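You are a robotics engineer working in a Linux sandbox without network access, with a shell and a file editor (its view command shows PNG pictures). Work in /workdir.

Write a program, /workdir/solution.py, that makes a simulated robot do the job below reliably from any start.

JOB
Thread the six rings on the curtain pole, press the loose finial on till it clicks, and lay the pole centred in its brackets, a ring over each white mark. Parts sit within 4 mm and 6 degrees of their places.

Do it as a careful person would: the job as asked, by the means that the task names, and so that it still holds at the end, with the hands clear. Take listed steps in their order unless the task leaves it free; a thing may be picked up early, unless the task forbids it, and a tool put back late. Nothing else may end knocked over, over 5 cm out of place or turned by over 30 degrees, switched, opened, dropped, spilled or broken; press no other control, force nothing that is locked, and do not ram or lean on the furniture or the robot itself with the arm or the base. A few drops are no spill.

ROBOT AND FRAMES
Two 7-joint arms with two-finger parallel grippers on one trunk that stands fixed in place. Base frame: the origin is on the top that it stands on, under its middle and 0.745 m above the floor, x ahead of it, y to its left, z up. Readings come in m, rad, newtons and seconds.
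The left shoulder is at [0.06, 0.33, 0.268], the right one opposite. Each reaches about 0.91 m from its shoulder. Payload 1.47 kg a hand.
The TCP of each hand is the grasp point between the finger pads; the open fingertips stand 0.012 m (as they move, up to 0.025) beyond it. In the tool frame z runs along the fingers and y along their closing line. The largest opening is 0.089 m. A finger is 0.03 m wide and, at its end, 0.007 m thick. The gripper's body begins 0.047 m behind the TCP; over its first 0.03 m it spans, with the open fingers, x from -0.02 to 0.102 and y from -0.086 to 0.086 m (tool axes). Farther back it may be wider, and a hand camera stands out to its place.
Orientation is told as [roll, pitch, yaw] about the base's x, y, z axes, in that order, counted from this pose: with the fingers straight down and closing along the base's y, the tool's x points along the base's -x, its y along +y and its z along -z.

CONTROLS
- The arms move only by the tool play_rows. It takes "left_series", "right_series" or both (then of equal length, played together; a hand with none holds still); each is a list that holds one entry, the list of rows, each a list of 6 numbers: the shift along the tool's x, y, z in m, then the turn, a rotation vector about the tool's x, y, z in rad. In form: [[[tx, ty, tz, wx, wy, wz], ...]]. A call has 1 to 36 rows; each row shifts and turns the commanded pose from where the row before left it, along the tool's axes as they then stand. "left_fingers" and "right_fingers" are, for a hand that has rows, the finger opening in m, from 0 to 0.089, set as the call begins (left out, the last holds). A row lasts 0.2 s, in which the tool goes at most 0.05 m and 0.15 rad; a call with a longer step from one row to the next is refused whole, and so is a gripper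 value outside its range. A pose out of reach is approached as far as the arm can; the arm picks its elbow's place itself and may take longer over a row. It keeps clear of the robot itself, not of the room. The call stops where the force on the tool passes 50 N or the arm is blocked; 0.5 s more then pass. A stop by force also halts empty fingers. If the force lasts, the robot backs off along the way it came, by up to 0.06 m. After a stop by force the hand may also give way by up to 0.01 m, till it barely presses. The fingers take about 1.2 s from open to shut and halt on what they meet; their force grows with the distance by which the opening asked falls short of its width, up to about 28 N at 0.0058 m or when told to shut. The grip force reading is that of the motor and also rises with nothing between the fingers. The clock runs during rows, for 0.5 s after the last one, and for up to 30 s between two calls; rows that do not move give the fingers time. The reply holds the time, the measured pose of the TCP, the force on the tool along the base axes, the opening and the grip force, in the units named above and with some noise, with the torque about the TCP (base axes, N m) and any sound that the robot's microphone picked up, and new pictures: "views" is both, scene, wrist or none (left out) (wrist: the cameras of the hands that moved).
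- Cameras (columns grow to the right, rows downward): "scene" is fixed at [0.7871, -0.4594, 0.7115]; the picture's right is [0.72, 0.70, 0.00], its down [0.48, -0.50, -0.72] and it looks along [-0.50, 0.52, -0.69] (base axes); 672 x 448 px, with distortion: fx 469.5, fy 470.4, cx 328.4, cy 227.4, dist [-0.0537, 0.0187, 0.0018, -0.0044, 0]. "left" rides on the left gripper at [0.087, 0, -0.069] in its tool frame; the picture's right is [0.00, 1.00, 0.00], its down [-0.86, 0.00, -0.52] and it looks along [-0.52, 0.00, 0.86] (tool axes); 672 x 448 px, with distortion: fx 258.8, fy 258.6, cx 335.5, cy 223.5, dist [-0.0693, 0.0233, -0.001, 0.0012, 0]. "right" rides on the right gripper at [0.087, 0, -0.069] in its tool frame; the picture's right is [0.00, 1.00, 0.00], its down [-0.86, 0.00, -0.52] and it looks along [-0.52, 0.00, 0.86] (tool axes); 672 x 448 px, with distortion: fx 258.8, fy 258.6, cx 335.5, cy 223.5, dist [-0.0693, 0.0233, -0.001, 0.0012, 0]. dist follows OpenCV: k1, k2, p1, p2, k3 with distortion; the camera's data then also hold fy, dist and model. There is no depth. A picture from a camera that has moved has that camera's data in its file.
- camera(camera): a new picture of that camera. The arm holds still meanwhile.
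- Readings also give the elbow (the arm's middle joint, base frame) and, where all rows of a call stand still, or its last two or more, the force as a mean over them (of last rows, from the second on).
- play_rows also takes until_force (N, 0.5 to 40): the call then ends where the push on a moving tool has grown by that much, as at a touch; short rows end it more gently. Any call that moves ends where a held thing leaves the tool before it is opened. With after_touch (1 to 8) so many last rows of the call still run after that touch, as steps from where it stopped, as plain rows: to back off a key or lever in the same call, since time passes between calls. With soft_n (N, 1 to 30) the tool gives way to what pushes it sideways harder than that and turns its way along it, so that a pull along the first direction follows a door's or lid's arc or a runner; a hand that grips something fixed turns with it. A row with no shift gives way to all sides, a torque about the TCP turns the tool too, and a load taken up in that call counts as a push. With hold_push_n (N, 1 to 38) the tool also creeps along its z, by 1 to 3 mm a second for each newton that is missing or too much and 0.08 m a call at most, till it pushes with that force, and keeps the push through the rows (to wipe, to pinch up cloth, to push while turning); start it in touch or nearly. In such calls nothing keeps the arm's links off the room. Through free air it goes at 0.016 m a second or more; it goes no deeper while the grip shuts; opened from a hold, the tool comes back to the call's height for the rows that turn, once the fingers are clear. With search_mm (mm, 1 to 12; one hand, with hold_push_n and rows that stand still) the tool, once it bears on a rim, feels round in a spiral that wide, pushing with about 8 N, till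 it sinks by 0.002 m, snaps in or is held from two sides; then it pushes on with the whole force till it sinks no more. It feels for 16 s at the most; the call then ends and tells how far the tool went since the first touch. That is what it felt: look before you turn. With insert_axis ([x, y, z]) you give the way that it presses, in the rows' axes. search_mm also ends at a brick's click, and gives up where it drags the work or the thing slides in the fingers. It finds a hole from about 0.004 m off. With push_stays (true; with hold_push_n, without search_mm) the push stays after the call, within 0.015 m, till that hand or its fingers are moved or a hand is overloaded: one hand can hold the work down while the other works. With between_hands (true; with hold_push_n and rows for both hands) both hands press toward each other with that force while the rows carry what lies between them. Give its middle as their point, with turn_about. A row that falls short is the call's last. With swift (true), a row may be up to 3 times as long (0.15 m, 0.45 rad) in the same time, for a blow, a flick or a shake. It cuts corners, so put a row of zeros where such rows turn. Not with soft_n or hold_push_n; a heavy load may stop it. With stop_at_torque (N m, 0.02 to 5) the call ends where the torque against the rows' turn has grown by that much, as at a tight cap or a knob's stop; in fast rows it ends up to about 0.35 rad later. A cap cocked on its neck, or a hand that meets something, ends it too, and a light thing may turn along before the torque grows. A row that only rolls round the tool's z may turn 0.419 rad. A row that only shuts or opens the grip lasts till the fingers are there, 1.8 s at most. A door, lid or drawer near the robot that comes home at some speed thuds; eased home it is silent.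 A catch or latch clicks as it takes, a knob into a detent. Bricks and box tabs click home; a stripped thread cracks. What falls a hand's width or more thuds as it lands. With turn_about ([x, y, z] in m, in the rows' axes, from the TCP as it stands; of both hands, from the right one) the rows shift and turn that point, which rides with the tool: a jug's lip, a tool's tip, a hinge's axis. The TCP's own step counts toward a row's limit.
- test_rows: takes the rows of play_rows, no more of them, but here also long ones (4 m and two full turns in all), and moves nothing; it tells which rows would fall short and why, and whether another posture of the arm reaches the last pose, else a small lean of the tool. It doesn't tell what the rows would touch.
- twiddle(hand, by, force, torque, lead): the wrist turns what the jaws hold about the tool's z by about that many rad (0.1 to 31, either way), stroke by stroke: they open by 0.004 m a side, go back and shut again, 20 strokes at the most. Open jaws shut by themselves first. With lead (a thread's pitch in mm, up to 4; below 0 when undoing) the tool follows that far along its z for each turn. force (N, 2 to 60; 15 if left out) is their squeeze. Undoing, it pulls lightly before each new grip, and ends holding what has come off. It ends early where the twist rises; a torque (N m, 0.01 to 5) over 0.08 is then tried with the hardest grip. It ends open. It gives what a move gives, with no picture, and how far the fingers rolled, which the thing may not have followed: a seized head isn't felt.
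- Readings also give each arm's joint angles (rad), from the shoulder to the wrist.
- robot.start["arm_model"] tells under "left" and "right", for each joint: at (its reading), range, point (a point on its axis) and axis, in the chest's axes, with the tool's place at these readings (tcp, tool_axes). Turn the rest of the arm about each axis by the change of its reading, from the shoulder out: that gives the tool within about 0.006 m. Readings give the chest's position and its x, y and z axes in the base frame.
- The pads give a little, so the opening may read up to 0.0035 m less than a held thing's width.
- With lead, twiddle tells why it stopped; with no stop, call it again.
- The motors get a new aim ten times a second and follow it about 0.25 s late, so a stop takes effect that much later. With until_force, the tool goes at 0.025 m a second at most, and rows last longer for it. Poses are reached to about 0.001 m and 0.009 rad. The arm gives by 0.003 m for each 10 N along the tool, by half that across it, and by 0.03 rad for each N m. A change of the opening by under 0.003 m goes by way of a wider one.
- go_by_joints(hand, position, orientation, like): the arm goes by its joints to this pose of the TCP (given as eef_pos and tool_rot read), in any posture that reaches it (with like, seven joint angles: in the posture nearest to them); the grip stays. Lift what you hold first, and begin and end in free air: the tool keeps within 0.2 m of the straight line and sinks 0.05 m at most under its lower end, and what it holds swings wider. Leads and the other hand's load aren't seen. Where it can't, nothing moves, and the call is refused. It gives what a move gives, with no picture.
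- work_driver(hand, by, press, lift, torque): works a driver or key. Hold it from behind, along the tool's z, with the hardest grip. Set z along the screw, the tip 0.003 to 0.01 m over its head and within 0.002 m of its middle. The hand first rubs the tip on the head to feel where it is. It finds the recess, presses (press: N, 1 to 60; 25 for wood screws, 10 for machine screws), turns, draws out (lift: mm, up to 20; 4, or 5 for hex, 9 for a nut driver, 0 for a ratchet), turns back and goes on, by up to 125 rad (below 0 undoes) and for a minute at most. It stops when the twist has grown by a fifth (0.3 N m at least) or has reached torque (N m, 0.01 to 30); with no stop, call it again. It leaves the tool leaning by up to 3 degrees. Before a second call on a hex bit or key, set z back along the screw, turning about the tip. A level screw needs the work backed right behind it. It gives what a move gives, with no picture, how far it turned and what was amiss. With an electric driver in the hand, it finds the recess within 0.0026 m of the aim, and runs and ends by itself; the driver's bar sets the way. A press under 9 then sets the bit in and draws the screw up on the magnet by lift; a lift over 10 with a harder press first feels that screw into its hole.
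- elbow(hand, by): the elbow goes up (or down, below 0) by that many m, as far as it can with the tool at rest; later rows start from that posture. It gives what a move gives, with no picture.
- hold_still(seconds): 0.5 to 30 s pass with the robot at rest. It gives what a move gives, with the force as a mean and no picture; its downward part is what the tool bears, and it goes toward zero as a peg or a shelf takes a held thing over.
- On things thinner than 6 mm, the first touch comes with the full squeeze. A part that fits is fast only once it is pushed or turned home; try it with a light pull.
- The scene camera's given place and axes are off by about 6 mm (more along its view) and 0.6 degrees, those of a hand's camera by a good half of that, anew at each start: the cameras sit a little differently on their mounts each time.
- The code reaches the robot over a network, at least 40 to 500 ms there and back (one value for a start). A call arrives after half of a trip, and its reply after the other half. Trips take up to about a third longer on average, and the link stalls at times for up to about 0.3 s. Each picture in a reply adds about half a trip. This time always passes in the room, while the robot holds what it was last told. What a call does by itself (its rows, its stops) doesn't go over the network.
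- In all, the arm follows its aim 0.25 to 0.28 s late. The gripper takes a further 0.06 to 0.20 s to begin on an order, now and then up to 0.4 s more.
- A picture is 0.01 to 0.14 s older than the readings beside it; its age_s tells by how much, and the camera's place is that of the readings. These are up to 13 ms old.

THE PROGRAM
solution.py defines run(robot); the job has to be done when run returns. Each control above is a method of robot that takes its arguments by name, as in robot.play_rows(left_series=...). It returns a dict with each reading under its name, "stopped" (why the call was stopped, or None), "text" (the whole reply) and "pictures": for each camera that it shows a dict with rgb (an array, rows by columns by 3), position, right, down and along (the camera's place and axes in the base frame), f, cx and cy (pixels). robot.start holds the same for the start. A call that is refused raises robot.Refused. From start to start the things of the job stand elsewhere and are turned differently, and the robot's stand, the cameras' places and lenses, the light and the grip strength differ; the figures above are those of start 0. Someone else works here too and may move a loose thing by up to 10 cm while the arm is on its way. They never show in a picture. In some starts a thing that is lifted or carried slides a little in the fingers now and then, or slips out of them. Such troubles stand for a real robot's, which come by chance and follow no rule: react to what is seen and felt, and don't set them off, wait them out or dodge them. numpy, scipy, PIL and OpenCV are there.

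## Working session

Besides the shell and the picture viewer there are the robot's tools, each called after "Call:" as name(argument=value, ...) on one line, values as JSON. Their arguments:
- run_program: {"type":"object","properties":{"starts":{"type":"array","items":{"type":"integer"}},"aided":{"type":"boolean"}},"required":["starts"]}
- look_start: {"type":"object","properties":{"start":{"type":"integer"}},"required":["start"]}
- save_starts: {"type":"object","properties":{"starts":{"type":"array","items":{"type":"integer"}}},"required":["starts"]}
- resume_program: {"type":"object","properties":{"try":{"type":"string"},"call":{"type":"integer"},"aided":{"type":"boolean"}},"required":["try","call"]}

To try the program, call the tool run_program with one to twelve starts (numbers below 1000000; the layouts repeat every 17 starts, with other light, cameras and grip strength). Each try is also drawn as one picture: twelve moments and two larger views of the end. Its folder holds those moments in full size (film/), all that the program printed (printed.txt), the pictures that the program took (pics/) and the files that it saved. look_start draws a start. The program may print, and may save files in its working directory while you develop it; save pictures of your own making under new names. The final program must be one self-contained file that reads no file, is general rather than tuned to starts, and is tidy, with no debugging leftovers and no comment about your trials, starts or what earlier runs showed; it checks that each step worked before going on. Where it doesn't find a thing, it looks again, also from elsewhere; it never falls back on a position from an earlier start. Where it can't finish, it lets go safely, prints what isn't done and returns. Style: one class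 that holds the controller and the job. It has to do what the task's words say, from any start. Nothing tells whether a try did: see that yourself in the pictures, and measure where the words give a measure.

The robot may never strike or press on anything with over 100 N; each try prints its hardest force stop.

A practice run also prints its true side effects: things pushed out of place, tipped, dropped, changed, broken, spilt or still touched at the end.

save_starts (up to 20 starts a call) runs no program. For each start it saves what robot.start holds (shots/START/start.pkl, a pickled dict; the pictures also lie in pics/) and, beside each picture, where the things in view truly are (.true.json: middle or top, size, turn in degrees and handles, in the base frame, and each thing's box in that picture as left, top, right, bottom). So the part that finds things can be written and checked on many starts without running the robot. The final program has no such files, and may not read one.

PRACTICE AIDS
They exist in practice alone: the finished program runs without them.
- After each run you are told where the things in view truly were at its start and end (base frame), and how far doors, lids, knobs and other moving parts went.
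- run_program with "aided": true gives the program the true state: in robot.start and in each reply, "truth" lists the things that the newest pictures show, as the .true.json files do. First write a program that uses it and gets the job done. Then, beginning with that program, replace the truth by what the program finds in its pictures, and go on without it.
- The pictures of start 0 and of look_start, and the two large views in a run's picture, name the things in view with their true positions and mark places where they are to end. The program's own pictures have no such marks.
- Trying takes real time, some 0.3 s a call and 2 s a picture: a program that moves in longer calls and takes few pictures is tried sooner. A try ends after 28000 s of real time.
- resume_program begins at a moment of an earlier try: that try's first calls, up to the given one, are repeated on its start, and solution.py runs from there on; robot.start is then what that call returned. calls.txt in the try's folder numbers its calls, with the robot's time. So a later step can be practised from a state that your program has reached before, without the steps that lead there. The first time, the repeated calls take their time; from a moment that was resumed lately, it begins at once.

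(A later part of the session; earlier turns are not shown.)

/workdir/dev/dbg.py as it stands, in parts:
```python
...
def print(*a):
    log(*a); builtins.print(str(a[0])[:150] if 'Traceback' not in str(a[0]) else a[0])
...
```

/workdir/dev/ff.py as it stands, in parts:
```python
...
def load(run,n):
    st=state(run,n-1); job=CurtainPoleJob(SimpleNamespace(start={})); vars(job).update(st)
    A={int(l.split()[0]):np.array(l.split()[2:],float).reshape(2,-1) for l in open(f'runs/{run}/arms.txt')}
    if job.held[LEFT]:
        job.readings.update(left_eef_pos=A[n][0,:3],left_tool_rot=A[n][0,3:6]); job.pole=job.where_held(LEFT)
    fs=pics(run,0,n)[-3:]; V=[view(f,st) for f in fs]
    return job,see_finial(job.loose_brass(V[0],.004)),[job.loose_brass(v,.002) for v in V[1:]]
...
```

```bash
cd /workdir && cat > solution.py <<'E'
import numpy as np
def run(robot):
    r = robot.camera(camera='scene')
    t = r['truth']
    things = t['things'] if isinstance(t, dict) else t
    for k in things:
        print(k['name'], k['centre'], k['yaw'], k.get('tilt'))
E
```

```text
(no output)
```

Call:
resume_program(try="062_start224", call=561, aided=true)

```text
start 224: the program ran to its end; ended at 959 s after 1 calls; force stops 0; side effects: none; picture: runs/063_start224/film.png
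truly, at the start (base frame, m): curtain pole middle [0.481, -0.159, 0.037], turned 180.0 degrees; curtain ring middle [0.5, 0.19, 0.034], turned 0.0 degrees; curtain ring middle [0.458, 0.19, 0.034], turned 0.0 degrees; curtain ring middle [0.416, 0.19, 0.034], turned 0.0 degrees; curtain ring middle [0.374, 0.19, 0.034], turned 0.0 degrees; curtain ring middle [0.332, 0.19, 0.034], turned 0.0 degrees; curtain ring middle [0.29, 0.19, 0.034], turned 0.0 degrees; loose finial middle [0.284, -0.431, 0.037], turned -26.0 degrees; curtain batten middle [0.345, -0.14, 0.049], turned 90.0 degrees; blue work board middle [0.395, -0.14, 0.018], turned 90.0 degrees
truly, at the end (base frame, m): curtain pole middle [0.347, -0.157, 0.075], turned -180.0 degrees; curtain ring middle [0.348, -0.316, 0.064], turned -90.0 degrees; curtain ring middle [0.348, -0.231, 0.064], turned -89.0 degrees; curtain ring middle [0.349, -0.17, 0.064], turned -89.0 degrees; curtain ring middle [0.349, -0.111, 0.064], turned -90.0 degrees; curtain ring middle [0.348, -0.05, 0.064], turned -90.0 degrees; curtain ring middle [0.347, 0.035, 0.064], turned -89.0 degrees; loose finial middle [0.347, 0.082, 0.075], turned 0.0 degrees
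curtain pole [0.347, -0.157, 0.075] -180.0 90
curtain ring [0.348, -0.316, 0.064] -90.0 0
curtain ring [0.348, -0.231, 0.064] -89.0 0
curtain ring [0.349, -0.17, 0.064] -89.0 0
curtain ring [0.349, -0.111, 0.064] -90.0 2
curtain ring [0.348, -0.05, 0.064] -90.0 0
curtain ring [0.347, 0.035, 0.064] -89.0 0
loose finial [0.347, 0.082, 0.075] 0.0 90
```

```bash
cd /workdir && cp tmp/solution_060.py solution.py
```

```text
(no output)
```

```bash
cd /workdir && cat runs/062_start224/pics/000_scene.json; echo; cat > tmp/bshift.py <<'E'
import cv2, numpy as np, glob, json, sys
from scipy.optimize import least_squares
from scipy.ndimage import map_coordinates, gaussian_filter
B={0:(.295,-.09),14:(.295,-.14),3:(.345,-.14),10:(.345,-.14),7:(.345,-.09),12:(.345,-.09),9:(.345,-.19),11:(.345,-.19),1:(.395,-.09),4:(.395,-.09),6:(.395,-.09),16:(.395,-.04)}
def proj(c,P):
    R=np.array([c['right'],c['down'],c['along']]); q=(P-np.array(c['position']))@R.T
    K=np.array([[c['f'],0,c['cx']],[0,c.get('fy',c['f']),c['cy']],[0,0,1.]])
    return cv2.projectPoints(q,np.zeros(3),np.zeros(3),K,np.array(c['dist']))[0][:,0]
for run in sorted(glob.glob('runs/06[02]_start*')):
    s=int(run.split('start')[1]); bx,by=B.get(s%17,(.395,-.14))
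    c=json.load(open(run+'/pics/000_scene.json'))
    fs=sorted(glob.glob(run+'/film/*.png'))
    a,b=[gaussian_filter(cv2.imread(f).astype(float),(.8,.8,0)) for f in (fs[0],fs[-1])]
    if a.shape[1]!=672: print('size',a.shape)
    X,Yy=np.meshgrid(np.arange(.015,.05,.001),np.arange(-.24,.24,.001))
    P=np.c_[bx+X.ravel(),by+Yy.ravel(),np.full(X.size,.027)]
    def samp(im,P):
        u=proj(c,P); return np.stack([map_coordinates(im[...,k],[u[:,1],u[:,0]],order=1) for k in range(3)],1)
    A=samp(a,P)
    f=lambda p:(samp(b,P+[p[0]/1e3,p[1]/1e3,0])*p[2]-A).ravel()
    r=least_squares(f,[.1,.1,1],loss='cauchy',f_scale=5,diff_step=None,x_scale=[1,1,.05])
    print(s,'batten moved %.1f %.1f mm'%tuple(r.x[:2]),'median residual %.1f'%np.median(abs(r.fun)))
E
python3 tmp/bshift.py
```

```text
{"position": [0.9587, -0.3771, 0.6164], "right": [0.4106, 0.9118, 0.0], "down": [0.5372, -0.2419, -0.808], "along": [-0.7368, 0.3317, -0.5891], "f": 543.7, "cx": 328.4, "cy": 227.4, "fy": 544.6, "dist": [-0.0537, 0.0187, 0.0018, -0.0044, 0], "model": "radial", "age_s": 0.096}
size (400, 640, 3)
212 batten moved 0.7 0.9 mm median residual 5.8
size (400, 640, 3)
213 batten moved 0.2 0.3 mm median residual 35.2
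size (400, 640, 3)
214 batten moved -0.4 -0.6 mm median residual 20.0
size (400, 640, 3)
215 batten moved 0.0 -0.2 mm median residual 8.2
size (400, 640, 3)
216 batten moved 0.1 0.6 mm median residual 5.9
size (400, 640, 3)
217 batten moved -0.2 -0.3 mm median residual 14.3
size (400, 640, 3)
218 batten moved -2.2 -4.1 mm median residual 32.9
size (400, 640, 3)
219 batten moved 0.0 0.3 mm median residual 15.3
size (400, 640, 3)
220 batten moved -0.2 0.3 mm median residual 20.7
size (400, 640, 3)
221 batten moved 1.2 0.2 mm median residual 7.9
size (400, 640, 3)
222 batten moved -0.6 -0.1 mm median residual 21.6
size (400, 640, 3)
223 batten moved 0.3 0.2 mm median residual 6.1
size (400, 640, 3)
224 batten moved 0.2 0.1 mm median residual 16.0
size (400, 640, 3)
225 batten moved 1.6 0.3 mm median residual 5.6
size (400, 640, 3)
226 batten moved 0.3 0.1 mm median residual 7.3
size (400, 640, 3)
227 batten moved -0.2 0.3 mm median residual 12.2
size (400, 640, 3)
228 batten moved 0.2 -0.1 mm median residual 7.9
size (400, 640, 3)
229 batten moved 0.3 -0.1 mm median residual 8.2
size (400, 640, 3)
230 batten moved -0.7 0.0 mm median residual 16.5
size (400, 640, 3)
231 batten moved -2.5 -0.6 mm median residual 28.6
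size (400, 640, 3)
232 batten moved -0.7 -0.4 mm median residual 11.3
size (400, 640, 3)
233 batten moved 1.4 84.8 mm median residual 4.8
size (400, 640, 3)
234 batten moved -0.9 12.5 mm median residual 12.7
size (400, 640, 3)
235 batten moved 0.8 -0.3 mm median residual 3.5
```

```bash
cd /workdir && python3 - <<'E'
s=open('tmp/bshift.py').read()
s=s.replace("    fs=sorted(","    c.update(f=c['f']*400/448,fy=c['f']*400/448,cx=319.5,cy=199.5,dist=[0.,0,0,0,0])\n    fs=sorted(")
s=s.replace("    if a.shape[1]!=672: print('size',a.shape)\n","")
s=s.replace("np.arange(.015,.05,.001),np.arange(-.24,.24,.001)","np.arange(.012,.055,.001),np.arange(-.24,.24,.001)")
s+='''
    if s==224:
        out=[]
        for f_ in (fs[0],fs[-1]):
            im=cv2.resize(cv2.imread(f_),None,fx=4,fy=4,interpolation=cv2.INTER_CUBIC)
            q=(proj(c,np.array([[bx+x,by+y,.027] for x,y in((.012,-.24),(.055,-.24),(.055,.24),(.012,.24))]))+.5)*4
            cv2.polylines(im,[q.astype(np.int32)],True,(0,255,0),1); out.append(im[780:1260,560:1800])
        cv2.imwrite('tmp/b224.png',np.vstack(out))
'''
open('tmp/bshift.py','w').write(s)
E
python3 tmp/bshift.py
```

```text
212 batten moved 0.6 0.1 mm median residual 4.3
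213 batten moved 0.1 0.3 mm median residual 5.7
214 batten moved 0.7 0.3 mm median residual 5.0
215 batten moved 0.1 -0.5 mm median residual 3.2
216 batten moved 5.7 -4.1 mm median residual 11.4
217 batten moved 0.3 -2.3 mm median residual 5.2
218 batten moved 2.7 13.2 mm median residual 7.7
219 batten moved 0.6 -0.0 mm median residual 3.6
220 batten moved 0.2 0.3 mm median residual 4.3
221 batten moved 0.7 -0.2 mm median residual 2.7
222 batten moved -0.0 0.2 mm median residual 5.2
223 batten moved 0.2 0.1 mm median residual 3.9
224 batten moved 1.4 -0.1 mm median residual 3.5
225 batten moved 0.9 0.1 mm median residual 5.2
226 batten moved 1.4 -0.2 mm median residual 4.2
227 batten moved -0.1 0.1 mm median residual 2.1
228 batten moved 0.5 0.1 mm median residual 5.6
229 batten moved 0.4 -0.1 mm median residual 2.0
230 batten moved 0.5 -1.6 mm median residual 5.3
231 batten moved 0.9 0.1 mm median residual 4.0
232 batten moved 0.3 0.3 mm median residual 5.4
233 batten moved 1.1 0.3 mm median residual 6.3
234 batten moved 1.0 -0.0 mm median residual 5.9
235 batten moved 7.5 -2.7 mm median residual 17.0
```

View /workdir/tmp/b224.png

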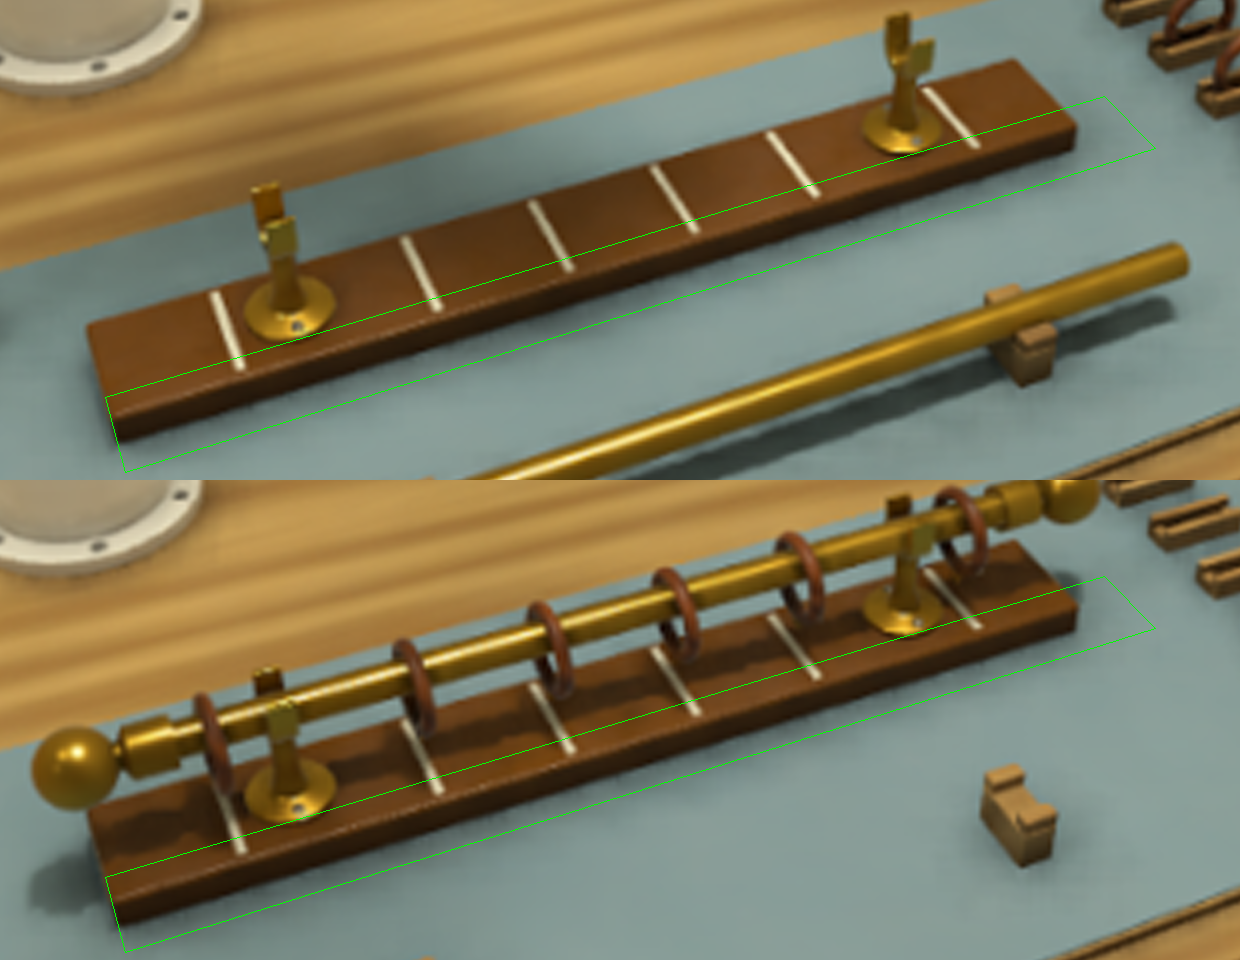

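```bash
cd /workdir && python3 - <<'E'
import cv2,glob,numpy as np
rows=[]
for r in ('060_start216','060_start218','062_start235'):
    fs=sorted(glob.glob(f'runs/{r}/film/*.png'))
    rows.append(np.hstack([cv2.imread(f) for f in (fs[0],fs[-1])]))
cv2.imwrite('tmp/c.png',np.vstack(rows))
E
cmp solution.py runs/062_start235/solution.py && echo "solution.py is the tested build"
```

```text
solution.py is the tested build
```

View /workdir/tmp/c.png

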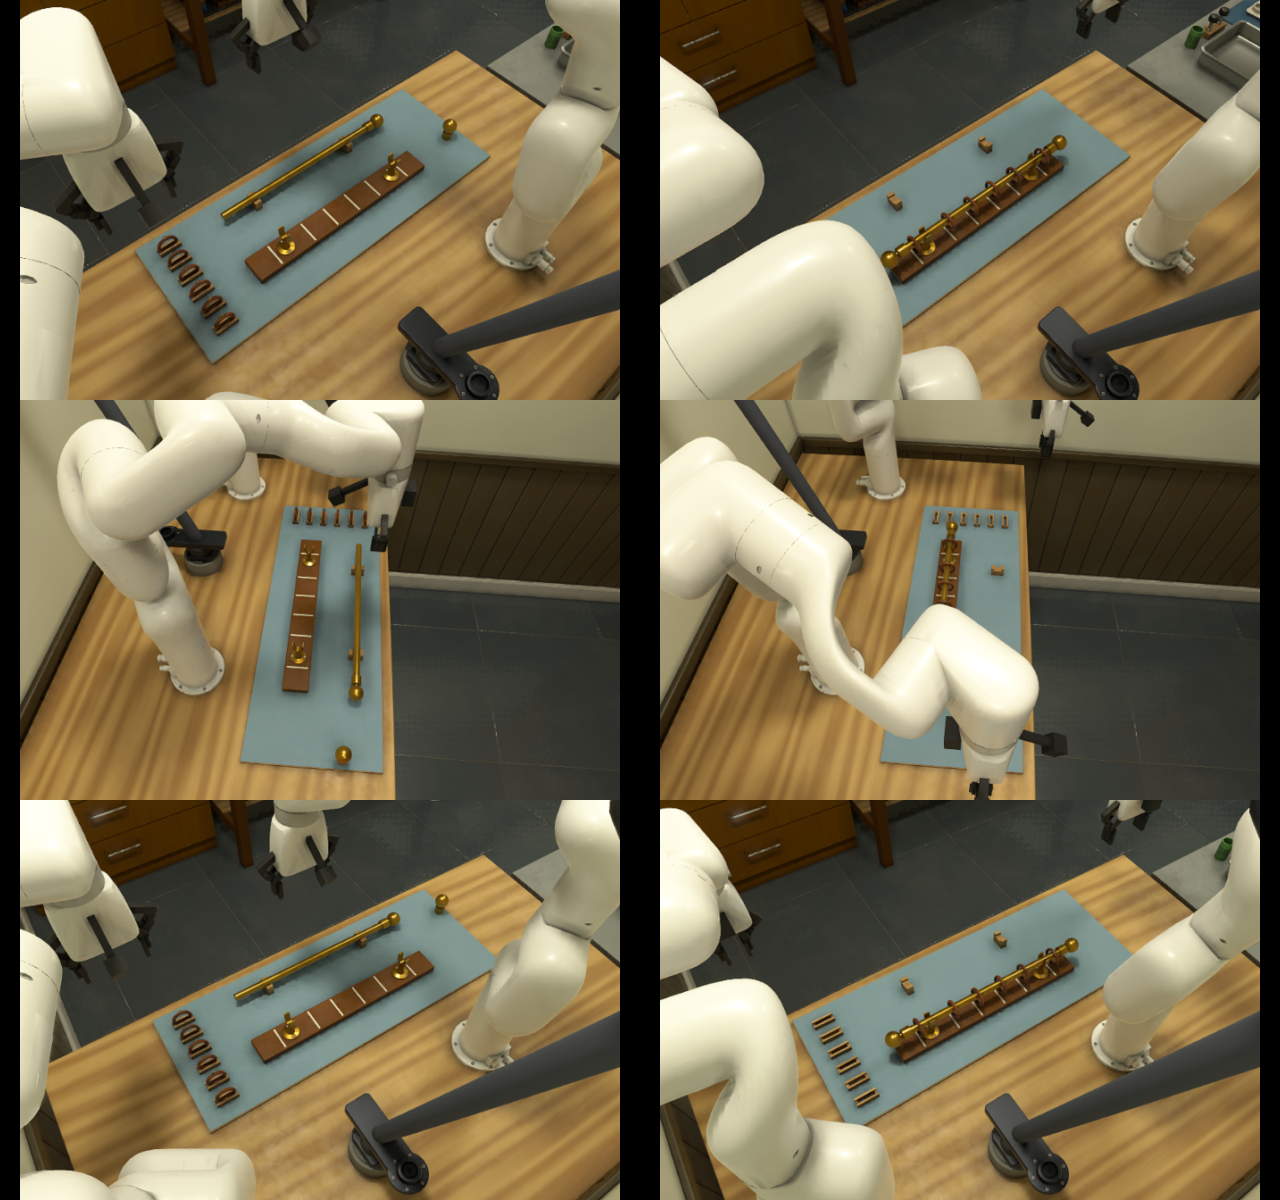

